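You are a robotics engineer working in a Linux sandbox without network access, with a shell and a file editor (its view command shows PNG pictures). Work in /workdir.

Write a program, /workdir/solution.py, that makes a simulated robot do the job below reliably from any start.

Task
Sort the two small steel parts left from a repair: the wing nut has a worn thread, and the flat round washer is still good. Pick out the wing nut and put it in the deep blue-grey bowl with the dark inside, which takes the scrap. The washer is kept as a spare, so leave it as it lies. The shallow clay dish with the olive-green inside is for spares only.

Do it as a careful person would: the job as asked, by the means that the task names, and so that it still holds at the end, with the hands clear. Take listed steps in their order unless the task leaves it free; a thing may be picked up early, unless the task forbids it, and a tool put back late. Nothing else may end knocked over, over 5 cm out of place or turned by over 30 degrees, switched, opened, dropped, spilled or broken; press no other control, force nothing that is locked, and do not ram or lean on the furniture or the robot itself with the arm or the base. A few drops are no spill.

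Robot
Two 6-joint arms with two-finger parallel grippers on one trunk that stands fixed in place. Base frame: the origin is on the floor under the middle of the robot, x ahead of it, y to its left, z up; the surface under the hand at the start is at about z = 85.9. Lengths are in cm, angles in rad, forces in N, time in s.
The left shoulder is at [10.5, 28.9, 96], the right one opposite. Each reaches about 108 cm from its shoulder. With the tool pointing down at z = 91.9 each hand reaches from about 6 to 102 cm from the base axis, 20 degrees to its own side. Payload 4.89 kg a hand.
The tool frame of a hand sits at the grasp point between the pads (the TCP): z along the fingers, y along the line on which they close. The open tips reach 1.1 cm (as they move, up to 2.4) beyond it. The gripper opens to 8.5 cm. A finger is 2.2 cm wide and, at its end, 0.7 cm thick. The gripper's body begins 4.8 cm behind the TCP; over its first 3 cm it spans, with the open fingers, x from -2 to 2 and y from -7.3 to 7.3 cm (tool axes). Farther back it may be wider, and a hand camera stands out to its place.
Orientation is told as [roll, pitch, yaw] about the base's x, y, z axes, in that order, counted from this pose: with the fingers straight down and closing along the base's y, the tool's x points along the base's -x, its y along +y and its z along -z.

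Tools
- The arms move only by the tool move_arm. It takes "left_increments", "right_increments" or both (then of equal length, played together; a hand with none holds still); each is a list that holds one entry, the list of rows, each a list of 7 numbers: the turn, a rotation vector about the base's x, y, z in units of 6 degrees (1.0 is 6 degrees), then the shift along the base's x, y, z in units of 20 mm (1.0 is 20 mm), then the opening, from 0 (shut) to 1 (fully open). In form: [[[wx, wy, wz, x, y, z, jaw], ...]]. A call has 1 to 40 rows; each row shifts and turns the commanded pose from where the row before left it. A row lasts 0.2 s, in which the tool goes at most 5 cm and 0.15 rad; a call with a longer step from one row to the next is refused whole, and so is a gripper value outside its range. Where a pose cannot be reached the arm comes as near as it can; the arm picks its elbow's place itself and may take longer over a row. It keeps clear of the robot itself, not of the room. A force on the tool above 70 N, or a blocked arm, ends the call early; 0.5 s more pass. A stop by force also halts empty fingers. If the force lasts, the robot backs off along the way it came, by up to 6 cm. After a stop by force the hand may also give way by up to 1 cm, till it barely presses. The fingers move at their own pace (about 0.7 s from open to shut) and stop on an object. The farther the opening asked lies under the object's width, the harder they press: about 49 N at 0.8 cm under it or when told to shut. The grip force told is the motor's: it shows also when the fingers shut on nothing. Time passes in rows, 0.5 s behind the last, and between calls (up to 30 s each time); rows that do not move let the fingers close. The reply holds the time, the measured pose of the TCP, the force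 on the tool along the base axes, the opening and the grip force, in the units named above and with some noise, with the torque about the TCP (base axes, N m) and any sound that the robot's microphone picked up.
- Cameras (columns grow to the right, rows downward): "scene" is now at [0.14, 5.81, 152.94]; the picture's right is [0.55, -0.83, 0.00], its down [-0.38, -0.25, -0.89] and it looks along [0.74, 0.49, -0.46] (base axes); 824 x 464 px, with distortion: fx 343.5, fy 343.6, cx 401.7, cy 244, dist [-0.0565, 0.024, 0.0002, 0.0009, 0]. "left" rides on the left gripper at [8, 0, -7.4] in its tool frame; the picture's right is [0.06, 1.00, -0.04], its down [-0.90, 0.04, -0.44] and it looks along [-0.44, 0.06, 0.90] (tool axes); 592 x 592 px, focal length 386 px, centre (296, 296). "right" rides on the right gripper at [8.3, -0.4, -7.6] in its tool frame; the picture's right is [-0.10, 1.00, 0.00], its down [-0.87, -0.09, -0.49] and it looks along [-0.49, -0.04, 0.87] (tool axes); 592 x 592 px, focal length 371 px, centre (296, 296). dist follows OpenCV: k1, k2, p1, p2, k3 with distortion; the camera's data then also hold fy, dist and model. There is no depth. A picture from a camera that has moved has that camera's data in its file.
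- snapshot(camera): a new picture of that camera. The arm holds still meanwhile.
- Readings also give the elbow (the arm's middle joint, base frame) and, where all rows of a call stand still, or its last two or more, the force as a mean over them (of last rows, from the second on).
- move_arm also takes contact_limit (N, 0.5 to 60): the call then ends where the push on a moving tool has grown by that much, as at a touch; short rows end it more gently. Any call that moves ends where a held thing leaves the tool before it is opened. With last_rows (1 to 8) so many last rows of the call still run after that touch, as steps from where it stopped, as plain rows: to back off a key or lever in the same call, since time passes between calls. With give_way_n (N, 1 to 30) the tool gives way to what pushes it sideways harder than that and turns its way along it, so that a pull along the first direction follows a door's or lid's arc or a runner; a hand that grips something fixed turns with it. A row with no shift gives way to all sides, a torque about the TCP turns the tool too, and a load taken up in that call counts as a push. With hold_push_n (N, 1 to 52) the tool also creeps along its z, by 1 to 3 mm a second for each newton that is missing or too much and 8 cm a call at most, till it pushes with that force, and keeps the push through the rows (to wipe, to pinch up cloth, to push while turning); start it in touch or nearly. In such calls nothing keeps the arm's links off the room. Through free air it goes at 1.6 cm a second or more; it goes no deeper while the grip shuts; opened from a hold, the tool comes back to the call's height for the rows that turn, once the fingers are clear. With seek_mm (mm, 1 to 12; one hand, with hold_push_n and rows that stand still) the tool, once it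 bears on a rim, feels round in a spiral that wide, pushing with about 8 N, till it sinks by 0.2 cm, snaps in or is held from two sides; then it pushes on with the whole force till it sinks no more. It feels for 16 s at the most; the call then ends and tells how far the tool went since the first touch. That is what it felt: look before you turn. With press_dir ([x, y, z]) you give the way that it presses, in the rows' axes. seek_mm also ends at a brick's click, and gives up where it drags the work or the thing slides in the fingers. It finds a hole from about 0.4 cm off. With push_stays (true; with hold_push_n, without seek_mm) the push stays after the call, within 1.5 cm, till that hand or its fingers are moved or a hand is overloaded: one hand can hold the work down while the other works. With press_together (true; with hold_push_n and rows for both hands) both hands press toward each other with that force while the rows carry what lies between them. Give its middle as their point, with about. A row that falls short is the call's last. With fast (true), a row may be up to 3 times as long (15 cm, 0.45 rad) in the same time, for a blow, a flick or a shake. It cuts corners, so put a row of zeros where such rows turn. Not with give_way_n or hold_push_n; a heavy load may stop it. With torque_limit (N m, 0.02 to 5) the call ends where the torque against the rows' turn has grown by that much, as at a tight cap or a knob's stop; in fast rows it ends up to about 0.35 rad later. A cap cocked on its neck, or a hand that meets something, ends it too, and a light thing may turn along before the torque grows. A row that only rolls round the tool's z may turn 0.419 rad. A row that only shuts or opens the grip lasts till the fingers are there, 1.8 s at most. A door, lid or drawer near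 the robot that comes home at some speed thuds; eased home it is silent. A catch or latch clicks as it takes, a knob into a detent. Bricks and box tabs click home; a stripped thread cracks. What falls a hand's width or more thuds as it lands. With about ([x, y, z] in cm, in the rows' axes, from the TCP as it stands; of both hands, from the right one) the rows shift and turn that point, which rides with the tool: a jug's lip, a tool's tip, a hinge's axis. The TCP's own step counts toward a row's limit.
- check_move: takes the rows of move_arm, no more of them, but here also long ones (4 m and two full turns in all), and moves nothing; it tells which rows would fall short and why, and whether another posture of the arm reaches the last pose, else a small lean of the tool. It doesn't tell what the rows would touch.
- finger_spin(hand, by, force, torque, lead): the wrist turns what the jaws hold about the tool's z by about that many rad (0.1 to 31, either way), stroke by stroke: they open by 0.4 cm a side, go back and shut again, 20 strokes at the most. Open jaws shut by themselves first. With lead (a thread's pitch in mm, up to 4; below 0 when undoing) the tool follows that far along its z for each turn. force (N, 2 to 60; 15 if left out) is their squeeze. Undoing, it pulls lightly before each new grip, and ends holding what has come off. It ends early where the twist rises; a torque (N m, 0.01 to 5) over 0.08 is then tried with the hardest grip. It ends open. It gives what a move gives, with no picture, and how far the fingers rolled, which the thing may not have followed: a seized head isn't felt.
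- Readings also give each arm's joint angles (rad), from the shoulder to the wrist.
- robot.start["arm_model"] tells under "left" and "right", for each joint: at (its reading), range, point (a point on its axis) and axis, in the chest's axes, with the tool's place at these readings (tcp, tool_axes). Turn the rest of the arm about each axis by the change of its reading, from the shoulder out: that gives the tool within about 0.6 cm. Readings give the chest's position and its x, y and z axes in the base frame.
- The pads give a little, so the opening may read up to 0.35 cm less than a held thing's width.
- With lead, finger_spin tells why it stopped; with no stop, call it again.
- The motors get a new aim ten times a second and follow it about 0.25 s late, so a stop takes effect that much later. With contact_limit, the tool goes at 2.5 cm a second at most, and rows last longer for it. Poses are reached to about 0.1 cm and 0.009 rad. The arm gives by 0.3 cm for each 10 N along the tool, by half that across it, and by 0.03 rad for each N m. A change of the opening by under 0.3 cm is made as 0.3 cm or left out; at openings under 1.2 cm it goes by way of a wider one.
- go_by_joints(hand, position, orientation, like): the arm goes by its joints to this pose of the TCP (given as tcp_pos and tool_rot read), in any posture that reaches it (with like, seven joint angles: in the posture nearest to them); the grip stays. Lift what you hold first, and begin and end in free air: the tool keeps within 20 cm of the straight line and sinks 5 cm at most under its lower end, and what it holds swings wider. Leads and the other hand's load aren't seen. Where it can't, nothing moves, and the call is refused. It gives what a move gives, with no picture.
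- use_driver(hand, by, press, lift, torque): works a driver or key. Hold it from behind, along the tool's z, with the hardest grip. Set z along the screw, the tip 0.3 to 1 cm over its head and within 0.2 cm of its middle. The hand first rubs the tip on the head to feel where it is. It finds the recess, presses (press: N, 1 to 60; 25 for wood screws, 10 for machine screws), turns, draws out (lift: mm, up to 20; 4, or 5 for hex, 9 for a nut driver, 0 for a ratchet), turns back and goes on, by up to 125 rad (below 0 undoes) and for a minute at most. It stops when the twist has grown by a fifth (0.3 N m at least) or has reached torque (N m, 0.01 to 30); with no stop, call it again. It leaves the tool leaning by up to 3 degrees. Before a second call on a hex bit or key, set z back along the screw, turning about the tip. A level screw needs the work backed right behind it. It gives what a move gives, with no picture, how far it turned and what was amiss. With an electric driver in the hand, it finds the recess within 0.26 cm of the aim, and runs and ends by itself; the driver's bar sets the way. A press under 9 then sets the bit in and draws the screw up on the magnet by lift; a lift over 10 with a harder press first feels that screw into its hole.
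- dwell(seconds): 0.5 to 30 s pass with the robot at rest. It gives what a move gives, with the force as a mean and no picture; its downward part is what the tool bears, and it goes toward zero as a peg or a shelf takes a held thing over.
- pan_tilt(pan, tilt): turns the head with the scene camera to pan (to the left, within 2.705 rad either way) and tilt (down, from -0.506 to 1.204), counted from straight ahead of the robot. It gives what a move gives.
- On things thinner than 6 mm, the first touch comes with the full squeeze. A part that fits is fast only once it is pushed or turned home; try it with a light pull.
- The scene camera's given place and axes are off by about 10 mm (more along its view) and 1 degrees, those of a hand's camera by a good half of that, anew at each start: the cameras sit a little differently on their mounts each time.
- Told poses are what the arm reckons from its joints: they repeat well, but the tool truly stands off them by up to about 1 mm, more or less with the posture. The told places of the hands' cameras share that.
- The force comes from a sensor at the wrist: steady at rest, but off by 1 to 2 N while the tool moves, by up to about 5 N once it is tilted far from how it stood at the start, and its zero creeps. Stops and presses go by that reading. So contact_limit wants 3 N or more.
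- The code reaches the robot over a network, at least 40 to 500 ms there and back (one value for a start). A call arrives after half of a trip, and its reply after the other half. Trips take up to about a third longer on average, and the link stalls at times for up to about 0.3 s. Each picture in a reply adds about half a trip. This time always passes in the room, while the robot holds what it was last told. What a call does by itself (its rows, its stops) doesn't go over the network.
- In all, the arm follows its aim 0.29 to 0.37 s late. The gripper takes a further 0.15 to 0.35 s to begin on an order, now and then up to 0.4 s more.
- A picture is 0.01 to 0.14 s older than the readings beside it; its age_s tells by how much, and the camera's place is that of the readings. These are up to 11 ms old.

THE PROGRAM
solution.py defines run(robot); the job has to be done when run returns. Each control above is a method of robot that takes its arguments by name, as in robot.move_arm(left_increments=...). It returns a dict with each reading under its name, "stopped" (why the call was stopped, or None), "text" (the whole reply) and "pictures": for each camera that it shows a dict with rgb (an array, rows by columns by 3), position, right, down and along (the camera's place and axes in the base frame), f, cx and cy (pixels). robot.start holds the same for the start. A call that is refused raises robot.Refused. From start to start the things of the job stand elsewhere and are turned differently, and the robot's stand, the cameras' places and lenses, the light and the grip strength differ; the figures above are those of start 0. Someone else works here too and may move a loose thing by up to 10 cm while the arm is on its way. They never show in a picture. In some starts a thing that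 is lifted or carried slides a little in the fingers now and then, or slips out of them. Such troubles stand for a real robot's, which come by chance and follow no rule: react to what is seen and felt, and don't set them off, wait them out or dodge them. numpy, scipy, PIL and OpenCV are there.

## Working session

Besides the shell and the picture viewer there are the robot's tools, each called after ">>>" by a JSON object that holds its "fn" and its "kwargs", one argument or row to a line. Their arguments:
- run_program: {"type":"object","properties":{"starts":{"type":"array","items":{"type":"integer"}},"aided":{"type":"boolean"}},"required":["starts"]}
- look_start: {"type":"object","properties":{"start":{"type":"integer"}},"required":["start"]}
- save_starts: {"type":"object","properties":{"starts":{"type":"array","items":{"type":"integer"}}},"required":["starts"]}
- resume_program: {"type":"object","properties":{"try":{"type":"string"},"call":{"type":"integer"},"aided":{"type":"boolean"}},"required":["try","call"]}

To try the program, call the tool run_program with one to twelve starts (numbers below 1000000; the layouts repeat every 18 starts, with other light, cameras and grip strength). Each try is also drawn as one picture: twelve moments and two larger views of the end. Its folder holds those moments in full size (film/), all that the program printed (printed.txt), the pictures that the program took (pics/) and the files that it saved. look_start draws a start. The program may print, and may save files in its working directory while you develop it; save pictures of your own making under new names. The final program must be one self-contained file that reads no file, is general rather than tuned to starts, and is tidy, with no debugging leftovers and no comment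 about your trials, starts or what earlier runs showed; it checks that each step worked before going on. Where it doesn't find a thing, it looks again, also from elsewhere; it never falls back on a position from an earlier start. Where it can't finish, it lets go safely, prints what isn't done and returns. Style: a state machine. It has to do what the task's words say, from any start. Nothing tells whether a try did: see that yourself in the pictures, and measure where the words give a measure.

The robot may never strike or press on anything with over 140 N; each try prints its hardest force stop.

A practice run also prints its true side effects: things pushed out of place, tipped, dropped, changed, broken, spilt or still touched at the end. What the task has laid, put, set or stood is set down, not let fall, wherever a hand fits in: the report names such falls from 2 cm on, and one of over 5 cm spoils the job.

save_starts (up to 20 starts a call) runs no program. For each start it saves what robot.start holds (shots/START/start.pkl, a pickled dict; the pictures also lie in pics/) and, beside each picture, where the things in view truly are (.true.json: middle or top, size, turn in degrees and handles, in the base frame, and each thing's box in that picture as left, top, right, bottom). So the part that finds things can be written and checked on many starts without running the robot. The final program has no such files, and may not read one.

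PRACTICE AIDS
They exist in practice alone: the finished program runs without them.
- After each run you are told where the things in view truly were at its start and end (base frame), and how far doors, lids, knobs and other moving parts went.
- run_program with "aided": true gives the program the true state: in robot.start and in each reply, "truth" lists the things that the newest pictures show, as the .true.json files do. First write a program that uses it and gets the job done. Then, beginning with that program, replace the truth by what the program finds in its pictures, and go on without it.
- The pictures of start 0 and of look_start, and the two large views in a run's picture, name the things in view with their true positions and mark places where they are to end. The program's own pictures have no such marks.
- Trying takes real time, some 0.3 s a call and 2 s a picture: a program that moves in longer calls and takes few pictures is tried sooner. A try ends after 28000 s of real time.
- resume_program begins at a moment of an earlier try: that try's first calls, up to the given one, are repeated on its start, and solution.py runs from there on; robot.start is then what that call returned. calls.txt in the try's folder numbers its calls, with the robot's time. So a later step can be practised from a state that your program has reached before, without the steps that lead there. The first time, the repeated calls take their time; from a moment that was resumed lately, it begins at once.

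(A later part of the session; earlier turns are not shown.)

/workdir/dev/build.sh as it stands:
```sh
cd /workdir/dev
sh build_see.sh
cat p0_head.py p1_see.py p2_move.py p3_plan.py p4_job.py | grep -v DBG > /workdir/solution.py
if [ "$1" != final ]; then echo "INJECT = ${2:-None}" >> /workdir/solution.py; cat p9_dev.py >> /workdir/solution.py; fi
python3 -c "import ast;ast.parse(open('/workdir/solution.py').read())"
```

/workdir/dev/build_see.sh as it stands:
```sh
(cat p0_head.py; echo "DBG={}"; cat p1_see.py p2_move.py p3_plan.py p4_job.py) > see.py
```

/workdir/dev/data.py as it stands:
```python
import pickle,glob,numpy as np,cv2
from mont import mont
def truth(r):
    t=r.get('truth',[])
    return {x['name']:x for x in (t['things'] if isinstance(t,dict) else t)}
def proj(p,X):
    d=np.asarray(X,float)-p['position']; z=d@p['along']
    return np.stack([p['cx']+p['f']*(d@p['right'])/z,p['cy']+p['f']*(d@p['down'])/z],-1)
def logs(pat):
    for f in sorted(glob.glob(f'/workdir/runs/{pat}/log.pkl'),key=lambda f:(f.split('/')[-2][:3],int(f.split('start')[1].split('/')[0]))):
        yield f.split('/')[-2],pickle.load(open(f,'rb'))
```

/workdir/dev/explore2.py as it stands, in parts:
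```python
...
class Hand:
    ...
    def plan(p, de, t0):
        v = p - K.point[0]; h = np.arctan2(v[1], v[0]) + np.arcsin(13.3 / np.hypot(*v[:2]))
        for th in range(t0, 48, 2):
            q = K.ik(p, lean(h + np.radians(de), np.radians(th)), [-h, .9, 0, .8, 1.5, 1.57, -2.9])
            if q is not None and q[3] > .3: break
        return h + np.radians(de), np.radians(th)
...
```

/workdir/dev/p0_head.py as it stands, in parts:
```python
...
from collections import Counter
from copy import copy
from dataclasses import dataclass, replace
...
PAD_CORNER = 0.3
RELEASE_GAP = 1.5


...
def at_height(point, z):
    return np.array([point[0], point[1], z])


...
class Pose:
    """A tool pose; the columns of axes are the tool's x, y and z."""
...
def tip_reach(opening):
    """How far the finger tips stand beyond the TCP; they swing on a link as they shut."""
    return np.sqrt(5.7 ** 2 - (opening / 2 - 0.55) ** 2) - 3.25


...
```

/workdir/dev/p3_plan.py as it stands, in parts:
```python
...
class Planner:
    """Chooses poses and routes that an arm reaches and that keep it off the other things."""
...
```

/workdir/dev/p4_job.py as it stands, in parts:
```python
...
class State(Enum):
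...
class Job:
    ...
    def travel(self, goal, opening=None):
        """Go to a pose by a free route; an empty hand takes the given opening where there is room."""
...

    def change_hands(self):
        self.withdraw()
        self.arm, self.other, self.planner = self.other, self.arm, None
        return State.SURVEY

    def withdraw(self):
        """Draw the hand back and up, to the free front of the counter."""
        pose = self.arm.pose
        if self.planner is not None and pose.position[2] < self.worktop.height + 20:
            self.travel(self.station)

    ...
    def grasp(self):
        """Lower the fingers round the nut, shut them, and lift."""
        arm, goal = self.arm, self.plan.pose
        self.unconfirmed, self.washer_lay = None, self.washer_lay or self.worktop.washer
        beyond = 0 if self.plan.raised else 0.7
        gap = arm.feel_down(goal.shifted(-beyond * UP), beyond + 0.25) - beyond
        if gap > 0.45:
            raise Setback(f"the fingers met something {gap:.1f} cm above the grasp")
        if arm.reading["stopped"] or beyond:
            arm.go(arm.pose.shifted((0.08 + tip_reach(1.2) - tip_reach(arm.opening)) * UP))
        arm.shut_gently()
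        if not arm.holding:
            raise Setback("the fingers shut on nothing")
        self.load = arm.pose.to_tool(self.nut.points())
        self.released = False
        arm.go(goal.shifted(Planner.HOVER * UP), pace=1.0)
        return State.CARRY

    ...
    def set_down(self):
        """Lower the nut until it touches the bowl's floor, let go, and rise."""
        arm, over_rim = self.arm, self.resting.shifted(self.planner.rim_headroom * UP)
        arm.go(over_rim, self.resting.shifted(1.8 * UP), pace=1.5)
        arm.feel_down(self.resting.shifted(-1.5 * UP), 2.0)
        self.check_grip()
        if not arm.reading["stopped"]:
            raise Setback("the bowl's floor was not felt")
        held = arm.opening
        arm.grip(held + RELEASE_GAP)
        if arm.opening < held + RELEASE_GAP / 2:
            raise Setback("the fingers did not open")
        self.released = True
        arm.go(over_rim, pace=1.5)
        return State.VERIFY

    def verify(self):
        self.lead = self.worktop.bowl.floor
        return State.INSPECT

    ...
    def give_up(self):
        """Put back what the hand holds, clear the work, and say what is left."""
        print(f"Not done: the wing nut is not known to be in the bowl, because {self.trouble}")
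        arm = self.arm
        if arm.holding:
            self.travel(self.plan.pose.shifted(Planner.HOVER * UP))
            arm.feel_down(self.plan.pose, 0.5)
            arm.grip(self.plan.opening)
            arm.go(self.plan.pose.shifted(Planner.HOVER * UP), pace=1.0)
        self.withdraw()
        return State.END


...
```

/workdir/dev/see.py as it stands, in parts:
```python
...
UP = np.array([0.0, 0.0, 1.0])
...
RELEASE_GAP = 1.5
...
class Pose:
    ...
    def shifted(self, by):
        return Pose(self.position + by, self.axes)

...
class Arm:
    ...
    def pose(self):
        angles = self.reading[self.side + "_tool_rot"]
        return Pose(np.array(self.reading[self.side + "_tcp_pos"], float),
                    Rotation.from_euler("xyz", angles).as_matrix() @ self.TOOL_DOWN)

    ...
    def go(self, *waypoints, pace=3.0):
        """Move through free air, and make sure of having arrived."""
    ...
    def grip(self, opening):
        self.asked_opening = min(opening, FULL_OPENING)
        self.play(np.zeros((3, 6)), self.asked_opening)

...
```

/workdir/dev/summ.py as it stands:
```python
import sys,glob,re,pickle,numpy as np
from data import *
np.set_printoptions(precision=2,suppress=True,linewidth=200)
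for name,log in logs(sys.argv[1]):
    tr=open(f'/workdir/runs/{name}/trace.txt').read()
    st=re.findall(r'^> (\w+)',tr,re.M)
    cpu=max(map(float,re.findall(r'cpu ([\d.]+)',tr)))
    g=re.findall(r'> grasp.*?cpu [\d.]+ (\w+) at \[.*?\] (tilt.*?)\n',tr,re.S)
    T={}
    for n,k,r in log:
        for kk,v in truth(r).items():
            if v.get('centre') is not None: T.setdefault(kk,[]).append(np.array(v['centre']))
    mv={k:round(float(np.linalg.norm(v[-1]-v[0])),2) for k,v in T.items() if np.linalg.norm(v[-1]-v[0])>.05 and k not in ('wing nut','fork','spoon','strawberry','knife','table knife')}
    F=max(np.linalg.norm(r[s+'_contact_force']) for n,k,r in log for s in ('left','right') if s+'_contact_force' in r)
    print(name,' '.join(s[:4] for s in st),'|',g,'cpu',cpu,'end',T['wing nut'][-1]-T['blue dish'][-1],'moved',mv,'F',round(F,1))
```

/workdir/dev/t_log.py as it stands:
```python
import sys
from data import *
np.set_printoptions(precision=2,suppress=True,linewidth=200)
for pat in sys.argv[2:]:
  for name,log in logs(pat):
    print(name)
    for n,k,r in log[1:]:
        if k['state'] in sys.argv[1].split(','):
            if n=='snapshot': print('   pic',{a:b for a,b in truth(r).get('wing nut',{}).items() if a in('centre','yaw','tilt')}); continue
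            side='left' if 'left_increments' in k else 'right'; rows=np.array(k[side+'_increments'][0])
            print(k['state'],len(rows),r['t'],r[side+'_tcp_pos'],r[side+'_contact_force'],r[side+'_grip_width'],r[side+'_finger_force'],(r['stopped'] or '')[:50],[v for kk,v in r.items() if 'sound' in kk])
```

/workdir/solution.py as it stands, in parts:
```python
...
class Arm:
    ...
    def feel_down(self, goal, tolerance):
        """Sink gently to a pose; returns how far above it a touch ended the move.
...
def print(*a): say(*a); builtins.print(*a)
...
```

```bash
cd /workdir/dev; python3 - <<'E'
s=open('p4_job.py').read()
s=s.replace("beyond = 0 if self.plan.raised else 0.7","beyond = 0 if self.plan.raised else 1.3")
s=s.replace("""        held = arm.opening
        arm.grip(held + RELEASE_GAP)
""","""        arm.go(arm.pose.shifted(0.12 * UP))
        held = arm.opening
        arm.grip(held + RELEASE_GAP)
""")
open('p4_job.py','w').write(s)
E
sh build.sh dev
```

```text
(no output)
```

>>> {"fn": "run_program", "kwargs": {
  "starts": [121,142,143,144,145,146,147,148,149,150,151,152],
  "aided": true
}}

```text
start 121: the program ran to its end; ended at 75 s after 34 calls; force stops 0; side effects: none; picture: runs/016_start121/film.png
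truly, at the start (base frame, cm): wing nut middle [86.8, 12.5, 89.9], turned 9.0 degrees; blue dish middle [75.1, 42.3, 91.0], turned -79.0 degrees; washer middle [89.7, 16.6, 89.1], turned 9.0 degrees
truly, at the end (base frame, cm): wing nut middle [74.7, 42.1, 89.9], turned 25.0 degrees; blue dish middle [75.1, 42.3, 91.0], turned -79.0 degrees; washer middle [89.7, 16.6, 89.1], turned 9.0 degrees; strawberry middle [59.6, -42.9, 90.2], turned -163.0 degrees; strawberry middle [58.0, -47.1, 90.2], turned 67.0 degrees; strawberry middle [62.0, -47.7, 90.3], turned 115.0 degrees; strawberry middle [64.3, -43.2, 90.3], turned -27.0 degrees; berry dish middle [62.5, -45.3, 89.6], turned -3.0 degrees; strawberry middle [66.1, -47.4, 90.0], turned 80.0 degrees; slice of bread middle [46.7, -70.9, 90.6]
truly, parts that move: rice cooker cook button slides from 0 (shut) to 1 (open) mm: -0 at the start, -0 to -0 on the way, -0 at the end; wide drawer cabinet top drawer slides from 0 (shut) to 505 (open) mm: 0 at the start, 0 to 0 on the way, 0 at the end
The wing nut is in the bowl.

start 142: the program ran to its end; ended at 90 s after 40 calls; force stops 0; side effects: none; picture: runs/016_start142/film.png
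truly, at the start (base frame, cm): wing nut middle [95.4, 1.7, 101.1], turned 1.0 degrees; blue dish middle [80.7, 30.2, 102.6], turned 131.0 degrees; washer middle [99.9, 6.3, 100.2], turned 1.0 degrees; strawberry middle [75.7, -67.3, 101.4], turned 76.0 degrees; strawberry middle [76.8, -61.8, 101.4], turned -154.0 degrees; strawberry middle [80.7, -67.2, 101.6], turned 124.0 degrees; berry dish middle [80.9, -64.2, 100.8], turned 6.0 degrees; strawberry middle [82.7, -61.2, 101.6], turned -18.0 degrees; strawberry middle [85.9, -66.0, 101.2], turned 89.0 degrees; slice of bread middle [68.0, -95.0, 101.8]; bag of nuts middle [59.1, 55.3, 110.2], turned -36.0 degrees
truly, at the end (base frame, cm): washer middle [99.9, 6.3, 100.2], turned 1.0 degrees
truly, parts that move: rice cooker cook button slides from 0 (shut) to 2 (open) mm: -0 at the start, -0 to -0 on the way, -0 at the end; wide drawer cabinet top drawer slides from 0 (shut) to 560 (open) mm: 0 at the start, 0 to 0 on the way, 0 at the end
The wing nut is in the bowl.

start 143: the program ran to its end; ended at 71 s after 34 calls; force stops 0; side effects: none; picture: runs/016_start143/film.png
truly, at the start (base frame, cm): wing nut middle [88.4, -0.9, 96.8], turned 0.0 degrees; blue dish middle [76.9, 20.2, 97.9], turned -19.0 degrees; washer middle [92.4, 3.2, 95.8], turned 0.0 degrees; bag of nuts middle [57.7, 51.5, 104.9], turned -38.0 degrees
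truly, at the end (base frame, cm): wing nut middle [77.0, 20.3, 96.8], turned 50.0 degrees; blue dish middle [76.9, 20.2, 97.9], turned -19.0 degrees; washer middle [92.4, 3.2, 95.8], turned 0.0 degrees
truly, parts that move: rice cooker cook button slides from 0 (shut) to 2 (open) mm: -0 at the start, -0 to -0 on the way, -0 at the end; wide drawer cabinet top drawer slides from 0 (shut) to 547 (open) mm: 0 at the start, 0 to 0 on the way, 0 at the end
The wing nut is in the bowl.

start 144: the program ran to its end; ended at 74 s after 34 calls; force stops 0; side effects: none; picture: runs/016_start144/film.png
truly, at the start (base frame, cm): blue dish middle [77.2, 41.1, 88.5], turned 165.0 degrees; bag of nuts middle [60.2, 65.9, 92.0]; small cutting board middle [86.0, 59.9, 95.9], turned -7.0 degrees; medium cutting board middle [84.7, 67.4, 98.7], turned -1.0 degrees
truly, at the end (base frame, cm): blue dish middle [77.2, 41.1, 88.5], turned 165.0 degrees; washer middle [86.8, 22.6, 86.6], turned 6.0 degrees; strawberry middle [64.9, -42.6, 87.7], turned 72.0 degrees; strawberry middle [66.1, -38.2, 87.7], turned -158.0 degrees; strawberry middle [68.9, -42.8, 87.8], turned 120.0 degrees; berry dish middle [69.2, -40.4, 87.1], turned 2.0 degrees; strawberry middle [70.8, -38.1, 87.8], turned -22.0 degrees; slice of bread middle [56.1, -66.5, 88.1]
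truly, parts that move: rice cooker cook button slides from 0 (shut) to 1 (open) mm: -0 at the start, -0 to -0 on the way, -0 at the end; wide drawer cabinet top drawer slides from 0 (shut) to 491 (open) mm: 0 at the start, 0 to 0 on the way, 0 at the end
The wing nut is in the bowl.

start 145: the program ran to its end; ended at 93 s after 39 calls; force stops 0; side effects: none; picture: runs/016_start145/film.png
truly, at the start (base frame, cm): wing nut middle [94.5, -6.9, 99.4], turned -8.0 degrees; blue dish middle [79.5, 22.6, 100.8], turned 166.0 degrees; washer middle [99.4, -3.2, 98.5], turned -8.0 degrees; strawberry middle [72.4, -68.6, 99.7], turned -159.0 degrees
truly, at the end (base frame, cm): wing nut middle [80.4, 23.1, 99.4], turned 21.0 degrees; blue dish middle [79.5, 22.6, 100.8], turned 166.0 degrees; washer middle [99.4, -3.2, 98.5], turned -8.0 degrees; olive oil bottle middle [27.9, 66.5, 111.0], turned -89.0 degrees; bag of nuts middle [64.4, 48.1, 108.3], turned -41.0 degrees; salt bottle middle [43.4, 69.2, 108.0], turned -109.0 degrees; cooking spoon middle [38.2, 77.4, 117.2], turned -154.0 degrees
truly, parts that move: rice cooker cook button slides from 0 (shut) to 2 (open) mm: -0 at the start, -0 to -0 on the way, -0 at the end; wide drawer cabinet top drawer slides from 0 (shut) to 554 (open) mm: 0 at the start, 0 to 0 on the way, 0 at the end
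The wing nut is in the bowl.

start 146: the program ran to its end; ended at 73 s after 34 calls; force stops 0; side effects: none; picture: runs/016_start146/film.png
truly, at the start (base frame, cm): wing nut middle [90.5, -3.6, 87.7], turned 8.0 degrees; blue dish middle [78.7, 19.4, 88.8], turned 34.0 degrees; washer middle [93.6, 0.5, 86.9], turned 8.0 degrees; bag of nuts middle [66.2, 46.1, 91.8]; salt bottle middle [45.7, 65.5, 95.3], turned -112.0 degrees
truly, at the end (base frame, cm): blue dish middle [78.7, 19.4, 88.8], turned 34.0 degrees; washer middle [93.6, 0.5, 86.9], turned 8.0 degrees
truly, parts that move: rice cooker cook button slides from 0 (shut) to 1 (open) mm: -0 at the start, -0 to -0 on the way, -0 at the end; wide drawer cabinet top drawer slides from 0 (shut) to 492 (open) mm: -0 at the start, -0 to -0 on the way, -0 at the end
The wing nut is in the bowl.

start 147: the program ran to its end; ended at 75 s after 34 calls; force stops 0; side effects: none; picture: runs/016_start147/film.png
truly, at the start (base frame, cm): wing nut middle [90.7, 2.7, 97.0], turned 8.0 degrees; blue dish middle [75.5, 29.6, 98.2], turned -73.0 degrees; washer middle [94.2, 7.4, 96.1], turned 8.0 degrees; bag of nuts middle [59.7, 52.9, 105.8], turned -38.0 degrees
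truly, at the end (base frame, cm): wing nut middle [75.2, 29.3, 97.0], turned 28.0 degrees; blue dish middle [75.5, 29.6, 98.2], turned -73.0 degrees; washer middle [94.2, 7.4, 96.1], turned 8.0 degrees
truly, parts that move: rice cooker cook button slides from 0 (shut) to 2 (open) mm: -0 at the start, -0 to -0 on the way, -0 at the end; wide drawer cabinet top drawer slides from 0 (shut) to 539 (open) mm: 0 at the start, 0 to 0 on the way, 0 at the end
The wing nut is in the bowl.

start 148: the program ran to its end; ended at 102 s after 39 calls; force stops 0; side effects: none; picture: runs/016_start148/film.png
truly, at the start (base frame, cm): wing nut middle [89.0, -11.6, 100.1], turned 2.0 degrees; blue dish middle [73.3, 22.2, 101.4], turned -142.0 degrees; washer middle [93.3, -7.0, 99.1], turned 2.0 degrees; strawberry middle [63.2, -72.2, 100.3], turned -160.0 degrees; strawberry middle [61.4, -77.5, 100.3], turned 70.0 degrees; strawberry middle [66.3, -77.9, 100.4], turned 118.0 degrees; berry dish middle [66.8, -75.1, 99.7], turned 0.0 degrees; strawberry middle [68.9, -72.4, 100.4], turned -24.0 degrees
truly, at the end (base frame, cm): wing nut middle [73.4, 22.2, 100.1], turned 5.0 degrees; blue dish middle [73.3, 22.2, 101.4], turned -142.0 degrees; washer middle [93.3, -7.0, 99.1], turned 2.0 degrees; bag of nuts middle [58.9, 45.1, 108.4], turned -42.0 degrees; salt bottle middle [38.4, 66.7, 109.4], turned -110.0 degrees; olive oil bottle middle [22.8, 64.5, 113.5], turned -90.0 degrees; cooking spoon middle [33.4, 75.2, 117.1], turned -156.0 degrees
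truly, parts that move: rice cooker cook button slides from 0 (shut) to 2 (open) mm: -0 at the start, -0 to -0 on the way, -0 at the end; wide drawer cabinet top drawer slides from 0 (shut) to 555 (open) mm: 0 at the start, 0 to 0 on the way, 0 at the end
The wing nut is in the bowl.

start 149: the program ran to its end; ended at 73 s after 34 calls; force stops 0; side effects: none; picture: runs/016_start149/film.png
truly, at the start (base frame, cm): wing nut middle [83.6, 17.7, 86.7], turned -8.0 degrees; blue dish middle [70.0, 44.6, 87.8], turned 86.0 degrees; washer middle [87.6, 20.8, 85.9], turned -8.0 degrees; bag of nuts middle [55.4, 66.5, 91.6]; slice of bread middle [54.5, -64.7, 87.4]; strawberry middle [62.6, -40.9, 87.0], turned 73.0 degrees; strawberry middle [63.9, -36.5, 87.0], turned -157.0 degrees; strawberry middle [66.8, -41.0, 87.1], turned 121.0 degrees; painted plate middle [83.0, 36.7, 91.9], turned -113.0 degrees; berry dish middle [67.0, -38.7, 86.4], turned 3.0 degrees; strawberry middle [68.6, -36.3, 87.1], turned -21.0 degrees
truly, at the end (base frame, cm): blue dish middle [70.0, 44.6, 87.8], turned 86.0 degrees; washer middle [87.6, 20.8, 85.9], turned -8.0 degrees; strawberry middle [62.6, -40.9, 87.0], turned 73.0 degrees; strawberry middle [63.9, -36.5, 87.0], turned -157.0 degrees; rice cooker cook button middle [84.3, -0.7, 88.4], slid to -0.0 (shut 0.0, open 0.1); strawberry middle [66.8, -41.0, 87.1], turned 121.0 degrees; blender speed dial middle [81.8, -23.8, 93.2], turned to 0.0 degrees (shut 0.0, open 120.0); blender lid middle [90.4, -23.3, 119.1], turned -87.0 degrees
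truly, parts that move: rice cooker cook button slides from 0 (shut) to 1 (open) mm: -0 at the start, -0 to -0 on the way, -0 at the end; blender speed dial turns from 0 (shut) to 120 (open) degrees: 0 at the start, 0 to 0 on the way, 0 at the end; wide drawer cabinet top drawer slides from 0 (shut) to 486 (open) mm: 0 at the start, 0 to 0 on the way, 0 at the end
The wing nut is in the bowl.

start 150: the program ran to its end; ended at 81 s after 34 calls; force stops 0; side effects: none; picture: runs/016_start150/film.png
truly, at the start (base frame, cm): wing nut middle [79.1, 16.5, 88.1], turned 20.0 degrees; blue dish middle [68.4, 37.8, 89.3], turned 4.0 degrees; washer middle [81.4, 21.4, 87.3], turned 20.0 degrees; bag of nuts middle [56.4, 65.5, 93.2]
truly, at the end (base frame, cm): wing nut middle [68.5, 38.1, 88.1], turned 55.0 degrees; blue dish middle [68.5, 37.8, 89.3], turned 4.0 degrees; washer middle [81.4, 21.4, 87.3], turned 20.0 degrees; strawberry middle [60.5, -39.9, 88.4], turned -159.0 degrees; strawberry middle [59.1, -44.5, 88.4], turned 71.0 degrees; strawberry middle [63.4, -44.8, 88.5], turned 119.0 degrees; berry dish middle [63.7, -42.3, 87.8], turned 1.0 degrees; strawberry middle [65.5, -39.9, 88.5], turned -23.0 degrees; strawberry middle [67.8, -44.2, 88.2], turned 84.0 degrees
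truly, parts that move: rice cooker cook button slides from 0 (shut) to 1 (open) mm: -0 at the start, -0 to -0 on the way, -0 at the end; wide drawer cabinet top drawer slides from 0 (shut) to 498 (open) mm: 0 at the start, 0 to 0 on the way, 0 at the end
The wing nut is in the bowl.

start 151: the program ran to its end; ended at 93 s after 39 calls; force stops 0; side effects: none; picture: runs/016_start151/film.png
truly, at the start (base frame, cm): wing nut middle [90.2, -14.8, 95.7], turned -6.0 degrees; blue dish middle [83.9, 10.4, 97.1], turned 1.0 degrees; washer middle [94.9, -11.0, 94.9], turned -6.0 degrees; bag of nuts middle [67.5, 41.8, 104.1], turned -48.0 degrees
truly, at the end (base frame, cm): wing nut middle [85.0, 10.0, 95.7], turned -20.0 degrees; blue dish middle [83.9, 10.4, 97.1], turned 1.0 degrees; washer middle [94.9, -11.0, 94.9], turned -6.0 degrees; salt bottle middle [49.9, 64.7, 103.9], turned -116.0 degrees; bag of nuts middle [67.5, 41.8, 104.1], turned -48.0 degrees
truly, parts that move: rice cooker cook button slides from 0 (shut) to 2 (open) mm: -0 at the start, -0 to -0 on the way, -0 at the end; wide drawer cabinet top drawer slides from 0 (shut) to 537 (open) mm: 0 at the start, 0 to 0 on the way, 0 at the end
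The wing nut is in the bowl.

start 152: the program ran to its end; ended at 74 s after 34 calls; force stops 0; side effects: none; picture: runs/016_start152/film.png
truly, at the start (base frame, cm): wing nut middle [80.9, 13.9, 89.8], turned 17.0 degrees; blue dish middle [67.4, 41.6, 91.0], turned -62.0 degrees; washer middle [83.5, 18.7, 89.0], turned 17.0 degrees; bag of nuts middle [54.3, 66.2, 97.4], turned -42.0 degrees; rice cooker cook button middle [82.0, -5.0, 91.6], slid to -0.0 (shut 0.0, open 0.1); blender speed dial middle [77.8, -28.8, 96.5], turned to 0.0 degrees (shut 0.0, open 120.0); painted plate middle [85.6, 37.5, 95.1], turned -98.0 degrees; wide drawer cabinet top drawer middle [60.2, 43.4, 73.0], slid to 0.0 (shut 0.0, open 50.6)
truly, at the end (base frame, cm): washer middle [83.5, 18.7, 89.0], turned 17.0 degrees; strawberry middle [58.2, -40.8, 90.1], turned -160.0 degrees; strawberry middle [56.6, -45.4, 90.1], turned 70.0 degrees; strawberry middle [61.0, -45.8, 90.2], turned 118.0 degrees; berry dish middle [61.4, -43.3, 89.5], turned 0.0 degrees; strawberry middle [63.3, -40.9, 90.2], turned -24.0 degrees; strawberry middle [65.5, -45.4, 89.9], turned 82.0 degrees; rice cooker lid middle [90.4, -6.6, 100.0], turned -100.0 degrees; clay dish middle [81.9, 15.7, 89.7], turned 17.0 degrees; blender speed dial middle [77.8, -28.8, 96.5], turned to 0.0 degrees (shut 0.0, open 120.0); slice of bread middle [46.7, -69.6, 90.4]; rice cooker middle [90.2, -6.5, 93.5], turned -100.0 degrees
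truly, parts that move: rice cooker cook button slides from 0 (shut) to 1 (open) mm: -0 at the start, -0 to -0 on the way, -0 at the end; blender speed dial turns from 0 (shut) to 120 (open) degrees: 0 at the start, 0 to 0 on the way, 0 at the end; wide drawer cabinet top drawer slides from 0 (shut) to 506 (open) mm: 0 at the start, 0 to 0 on the way, 0 at the end
The wing nut is in the bowl.
```

```bash
cd /workdir/dev; python3 summ.py '016_*' | cut -c1-230; python3 t_bag.py '016_*' 2>&1 | cut -c1-160; python3 t_log.py grasp '016_*' | awk '/^016/{printf "\n%s ",$1} /^grasp/{printf "%s|%s%s ", $6,$9,($12=="stopped"?"S":"")}' | tr -d '],'
```

```text
016_start121 surv meas insp appr gras carr set_ veri insp fini | [('left', 'tilt 43 head 10 w=1.16')] cpu 3.5 end [-0.4 -0.2 -1.1] moved {} F 2.1
016_start142 surv meas insp appr insp appr gras carr set_ veri insp fini | [('left', 'tilt 35 head 0 w=1.28')] cpu 3.7 end [ 0.   0.  -1.4] moved {'clay dish': 0.1} F 3.2
016_start143 surv meas insp appr gras carr set_ veri insp fini | [('left', 'tilt 31 head -0 w=1.20')] cpu 3.5 end [ 0.1  0.1 -1.1] moved {} F 2.7
016_start144 surv meas insp appr gras carr set_ veri insp fini | [('left', 'tilt 27 head 10 w=1.12')] cpu 3.5 end [ 0.1  0.1 -1.1] moved {'clay dish': 0.1} F 7.0
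016_start145 surv chan surv meas insp appr gras carr set_ veri insp fini | [('right', 'tilt 31 head -5 w=1.36')] cpu 3.5 end [ 0.9  0.5 -1.4] moved {} F 2.5
016_start146 surv meas insp appr gras carr set_ veri insp fini | [('left', 'tilt 43 head 5 w=1.20')] cpu 4.1 end [-0.1 -0.1 -1.1] moved {} F 6.1
016_start147 surv meas insp appr gras carr set_ veri insp fini | [('left', 'tilt 23 head 10 w=1.40')] cpu 3.5 end [-0.3 -0.3 -1.2] moved {} F 2.1
016_start148 surv chan surv meas insp appr gras carr set_ veri insp fini | [('right', 'tilt 31 head 0 w=1.29')] cpu 3.9 end [ 0.1  0.  -1.3] moved {} F 3.2
016_start149 surv meas insp appr gras carr set_ veri insp fini | [('left', 'tilt 39 head 5 w=1.09')] cpu 3.5 end [-0.2  0.1 -1.1] moved {} F 3.5
016_start150 surv meas insp appr gras carr set_ veri insp fini | [('left', 'tilt 27 head 20 w=1.22')] cpu 3.8 end [ 0.   0.3 -1.2] moved {'blue dish': 0.1} F 3.2
016_start151 surv chan surv meas insp appr gras carr set_ veri insp fini | [('right', 'tilt 39 head -5 w=1.24')] cpu 4.0 end [ 1.1 -0.4 -1.4] moved {} F 2.9
016_start152 surv meas insp appr gras carr set_ veri insp fini | [('left', 'tilt 35 head 14 w=1.12')] cpu 3.5 end [ 0.1  0.1 -1.2] moved {} F 3.0
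016_start121 [(5.6, 'plate stand', 'finis', 'l', 34, 12), (6.2, 'painted plat', 'set_d', 'l', 31, 25)]
016_start142 [(6.5, 'plate stand', 'carry', 'l', 34, 22)]
016_start143 []
016_start144 [(4.1, 'plate stand', 'set_d', 'l', 31, 50)]
016_start145 [(6.4, 'plate stand', 'appro', 'r', 31, -5)]
016_start146 []
016_start147 [(5.3, 'bag of nuts', 'set_d', 'l', 15, 30)]
016_start148 [(5.4, 'painted plat', 'inspe', 'r', 27, -5), (6.9, 'plate stand', 'finis', 'r', 36, -6)]
016_start149 [(6.0, 'painted plat', 'grasp', 'l', 39, 5), (6.0, 'plate stand', 'set_d', 'l', 31, 30)]
016_start150 []
016_start151 [(5.2, 'plate stand', 'grasp', 'r', 39, -5)]
016_start152 [(6.8, 'rice cooker', 'grasp', 'l', 35, 14)]

016_start121 91.33|2.0S 91.45|0.7 91.46|0.6 91.46|0.4 94.95|-0.4 
016_start142 102.6|0.9S 102.74|0.2 102.76|0.1 102.76|0.1 105.8|-0.2 
016_start143 98.32|0.7S 98.46|-0.1 98.47|-0.2 98.47|-0.2 101.55|-0.7 
016_start144 89.1|-1.7S 89.2|-2.8 89.2|-2.7 89.2|-2.5 92.57|-3.6 
016_start145 100.9|1.1S 101.08|0.0 101.09|0.0 101.09|0.0 104.16|-1.4 
016_start146 89.27|-3.6S 89.44|-3.9 89.45|-3.7 89.45|-3.6 92.73|-4.4 
016_start147 98.59|0.4S 98.73|-0.8 98.74|-0.2 98.74|-1.0 101.9|-1.3 
016_start148 101.53|2.1S 101.65|0.7 101.67|0.7 101.67|0.7 104.88|0.3 
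016_start149 88.39|1.0S 88.49|-0.1 88.52|-0.1 88.52|0.0 91.89|-0.6 
016_start150 89.79|0.0S 89.89|-1.1 89.88|-1.0 89.88|-0.6 93.14|-1.5 
016_start151 97.26|2.8S 97.38|1.7 97.39|1.8 97.39|1.8 100.58|0.9 
016_start152 91.41|0.5S 91.51|-0.1 91.51|-0.1 91.51|-0.2 94.71|-0.8 
```

```bash
cd /workdir/dev; python3 - <<'E'
s=open('p4_job.py').read()
s=s.replace("(0.08 + tip_reach(1.2) - tip_reach(arm.opening))","(EASE_OFF + tip_reach(HUB_WIDTH) - tip_reach(arm.opening))")
s=s.replace("arm.go(arm.pose.shifted(0.12 * UP))","arm.go(arm.pose.shifted(EASE_OFF * UP))")
old=s[s.index("            self.travel(self.plan.pose.shifted(Planner.HOVER * UP))\n            arm.feel_down"):s.index("        self.withdraw()\n        return State.END\n\n\ndef run")]
s=s.replace(old,'''            with suppress(Setback):
                self.travel(self.plan.pose.shifted(Planner.HOVER * UP))
            above = arm.pose
            arm.feel_down(Pose(at_height(above.position, self.worktop.height), above.axes), 0)
            arm.grip(arm.opening + RELEASE_GAP)
            arm.go(above, pace=1.0)
''')
open('p4_job.py','w').write(s)
s=open('p3_plan.py').read()
s=s.replace("tip_reach(1.2)","tip_reach(HUB_WIDTH)")
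open('p3_plan.py','w').write(s)
s=open('p0_head.py').read()
s=s.replace("from copy import copy","from contextlib import suppress\nfrom copy import copy")
s=s.replace("RELEASE_GAP = 1.5\n","HUB_WIDTH = 1.2\nRELEASE_GAP = 1.5\n# The rise after a touch that keeps moving finger tips from dragging a vessel along.\nEASE_OFF = 0.12\n")
open('p0_head.py','w').write(s)
E
sh build.sh final; cd ..; awk 'length>120{print FILENAME": "FNR": "length}' solution.py; grep -n -i -E 'DBG|truth|open\(|pickle|inject|trial|start [0-9]' solution.py; python3 - <<'E'
import ast,collections,re
src=open('/workdir/solution.py').read(); t=ast.parse(src)
words=collections.Counter(re.findall(r'[A-Za-z_]\w*',src))
names=set()
for n in ast.walk(t):
    if isinstance(n,(ast.FunctionDef,ast.ClassDef)): names.add(n.name)
    if isinstance(n,ast.Name) and isinstance(n.ctx,ast.Store): names.add(n.id)
    if isinstance(n,ast.Attribute) and isinstance(n.ctx,ast.Store): names.add(n.attr)
    if isinstance(n,ast.alias): names.add(n.asname or n.name)
print('used once:',[n for n in names if words[n]==1])
for f in ast.walk(t):
    if isinstance(f,ast.FunctionDef):
        st={n.id for n in ast.walk(f) if isinstance(n,ast.Name) and isinstance(n.ctx,ast.Store)}|{a.arg for a in f.args.args}
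        ld={n.id for n in ast.walk(f) if isinstance(n,ast.Name) and isinstance(n.ctx,ast.Load)}
        if st-ld-{'_','self'}: print(f.name,st-ld-{'_','self'})
E
wc -l solution.py; sed -n '/def approach/,$p' solution.py
```

```text
230:        trials = shift + step * np.array(list(product(range(-count, count + 1), repeat=3)))
231:        moved = edge - (trials @ view.axes)[:, None]
235:        shift = trials[contrast.argmax()]
used once: ['change_hands', 'recover', 'measure', 'finish', 'approach', 'search', 'carry', 'inspect', 'give_up', 'survey', 'verify', 'scan']
faces {'eye'}
1300 solution.py
    def approach(self):
        """Bring the fingers just over the nut, and see that it is still there."""
        worktop, nut = self.worktop, self.nut
        self.plan = self.planner.grasp(nut)
        if self.plan is None:
            if self.visits[State.CHANGE_HANDS] < 3 and Planner(self.other, worktop).grasp(nut):
                return State.CHANGE_HANDS
            return self.fail("it lies where neither hand can take it")
        self.travel(self.plan.pose.shifted(Planner.HOVER * UP), self.plan.opening)
        view = self.arm.look()
        seen = match_nut([view], nut.place, worktop.nut_span, worktop.rings())
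        still_there = seen.score > 0.5 * nut.score and apart(seen.place, nut.place) < 0.4
        found_twice = self.unconfirmed is not None and apart(self.unconfirmed, nut.place) < 0.4
        self.lead = self.unconfirmed = nut.place
        return State.GRASP if still_there or found_twice else State.INSPECT

    def grasp(self):
        """Lower the fingers round the nut, shut them, and lift."""
        arm, goal = self.arm, self.plan.pose
        self.unconfirmed, self.washer_lay = None, self.washer_lay or self.worktop.washer
        beyond = 0 if self.plan.raised else 1.3
        gap = arm.feel_down(goal.shifted(-beyond * UP), beyond + 0.25) - beyond
        if gap > 0.45:
            raise Setback(f"the fingers met something {gap:.1f} cm above the grasp")
        if arm.reading["stopped"] or beyond:
            arm.go(arm.pose.shifted((EASE_OFF + tip_reach(HUB_WIDTH) - tip_reach(arm.opening)) * UP))
        arm.shut_gently()
        if not arm.holding:
            raise Setback("the fingers shut on nothing")
        self.load = arm.pose.to_tool(self.nut.points())
        self.released = False
        arm.go(goal.shifted(Planner.HOVER * UP), pace=1.0)
        return State.CARRY

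    def check_grip(self):
        if not self.arm.holding:
            raise Setback("the wing nut slipped out of the fingers")

    def carry(self):
        """Bring the nut over the bowl, and see that the bowl is still under it."""
        arm, bowl = self.arm, self.worktop.bowl
        self.check_grip()
        self.resting = self.planner.set_down(self.load, arm.opening + RELEASE_GAP)
        if self.resting is None:
            return self.fail("the hand cannot reach into the bowl")
        self.travel(self.resting.shifted(self.planner.rim_headroom * UP))
        self.check_grip()
        expected = bowl.centre
        if not self.track(arm.look(), bowl):
            views = (self.look_at(bowl.floor, 17, 45 * DEG, aside) for aside in (0, -8, 8))
            if not any(self.track(view, bowl, within=25) for view in views):
                return self.fail("the bowl was not found again")
        self.resting = self.resting.shifted(bowl.centre - expected)
        return State.SET_DOWN if apart(bowl.centre, expected) < 1.2 else State.CARRY

    def set_down(self):
        """Lower the nut until it touches the bowl's floor, let go, and rise."""
        arm, over_rim = self.arm, self.resting.shifted(self.planner.rim_headroom * UP)
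        arm.go(over_rim, self.resting.shifted(1.8 * UP), pace=1.5)
        arm.feel_down(self.resting.shifted(-1.5 * UP), 2.0)
        self.check_grip()
        if not arm.reading["stopped"]:
            raise Setback("the bowl's floor was not felt")
        arm.go(arm.pose.shifted(EASE_OFF * UP))
        held = arm.opening
        arm.grip(held + RELEASE_GAP)
        if arm.opening < held + RELEASE_GAP / 2:
            raise Setback("the fingers did not open")
        self.released = True
        arm.go(over_rim, pace=1.5)
        return State.VERIFY

    def verify(self):
        self.lead = self.worktop.bowl.floor
        return State.INSPECT

    def recover(self):
        """After a setback: ease the hand up, then go on from what it holds and what is known."""
        arm = self.arm
        arm.grip(arm.asked_opening)
        if self.planner is None or self.lead is None:
            self.withdraw()
            return State.SURVEY
        if not arm.holding and arm.opening < 2:
            arm.grip(2)
        rise = self.worktop.bowl.centre[2] + 4 - arm.pose.position[2]
        while rise > 0.5 and not arm.reaches(arm.pose.shifted(rise * UP)):
            rise -= 0.5
        if rise > 0.5:
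            arm.go(arm.pose.shifted(rise * UP), pace=1.0)
        return State.CARRY if arm.holding else State.SEARCH

    def finish(self):
        """See that the washer still lies as it did, and clear the work."""
        print("The wing nut is in the bowl." if self.released else "The wing nut slipped and fell into the bowl.")
        dish = self.worktop.dish
        view = self.look_at(dish.floor, 12, 38 * DEG)
        washer = find_washer(view, dish) if self.track(view, dish) else None
        if washer is None:
            print("The washer could not be seen in the dish.")
        elif self.washer_lay is not None and apart(washer.place, self.washer_lay.place) > 0.6:
            print(f"The washer lies {apart(washer.place, self.washer_lay.place):.1f} cm from where it lay.")
        self.withdraw()
        return State.END

    def give_up(self):
        """Put back what the hand holds, clear the work, and say what is left."""
        print(f"Not done: the wing nut is not known to be in the bowl, because {self.trouble}")
        arm = self.arm
        if arm.holding:
            with suppress(Setback):
                self.travel(self.plan.pose.shifted(Planner.HOVER * UP))
            above = arm.pose
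            arm.feel_down(Pose(at_height(above.position, self.worktop.height), above.axes), 0)
            arm.grip(arm.opening + RELEASE_GAP)
            arm.go(above, pace=1.0)
        self.withdraw()
        return State.END


def run(robot):
    Job(robot).run()
```

```bash
cd /workdir/dev; sed -i 's/\btrials\b/guesses/g' p1_see.py; python3 - <<'E'
s=open('p4_job.py').read()
s=s.replace("    def verify(self):\n",'    def verify(self):\n        """Have the bowl inspected for the nut."""\n')
s=s.replace("    def change_hands(self):\n",'    def change_hands(self):\n        """Leave the job to the arm that reaches it better."""\n')
open('p4_job.py','w').write(s)
E
sh build.sh final; awk 'length>120' ../solution.py; md5sum ../solution.py; tail -3 ../solution.py
```

```text
1ca570a05e729656e41fca627fd75816  ../solution.py

def run(robot):
    Job(robot).run()
```

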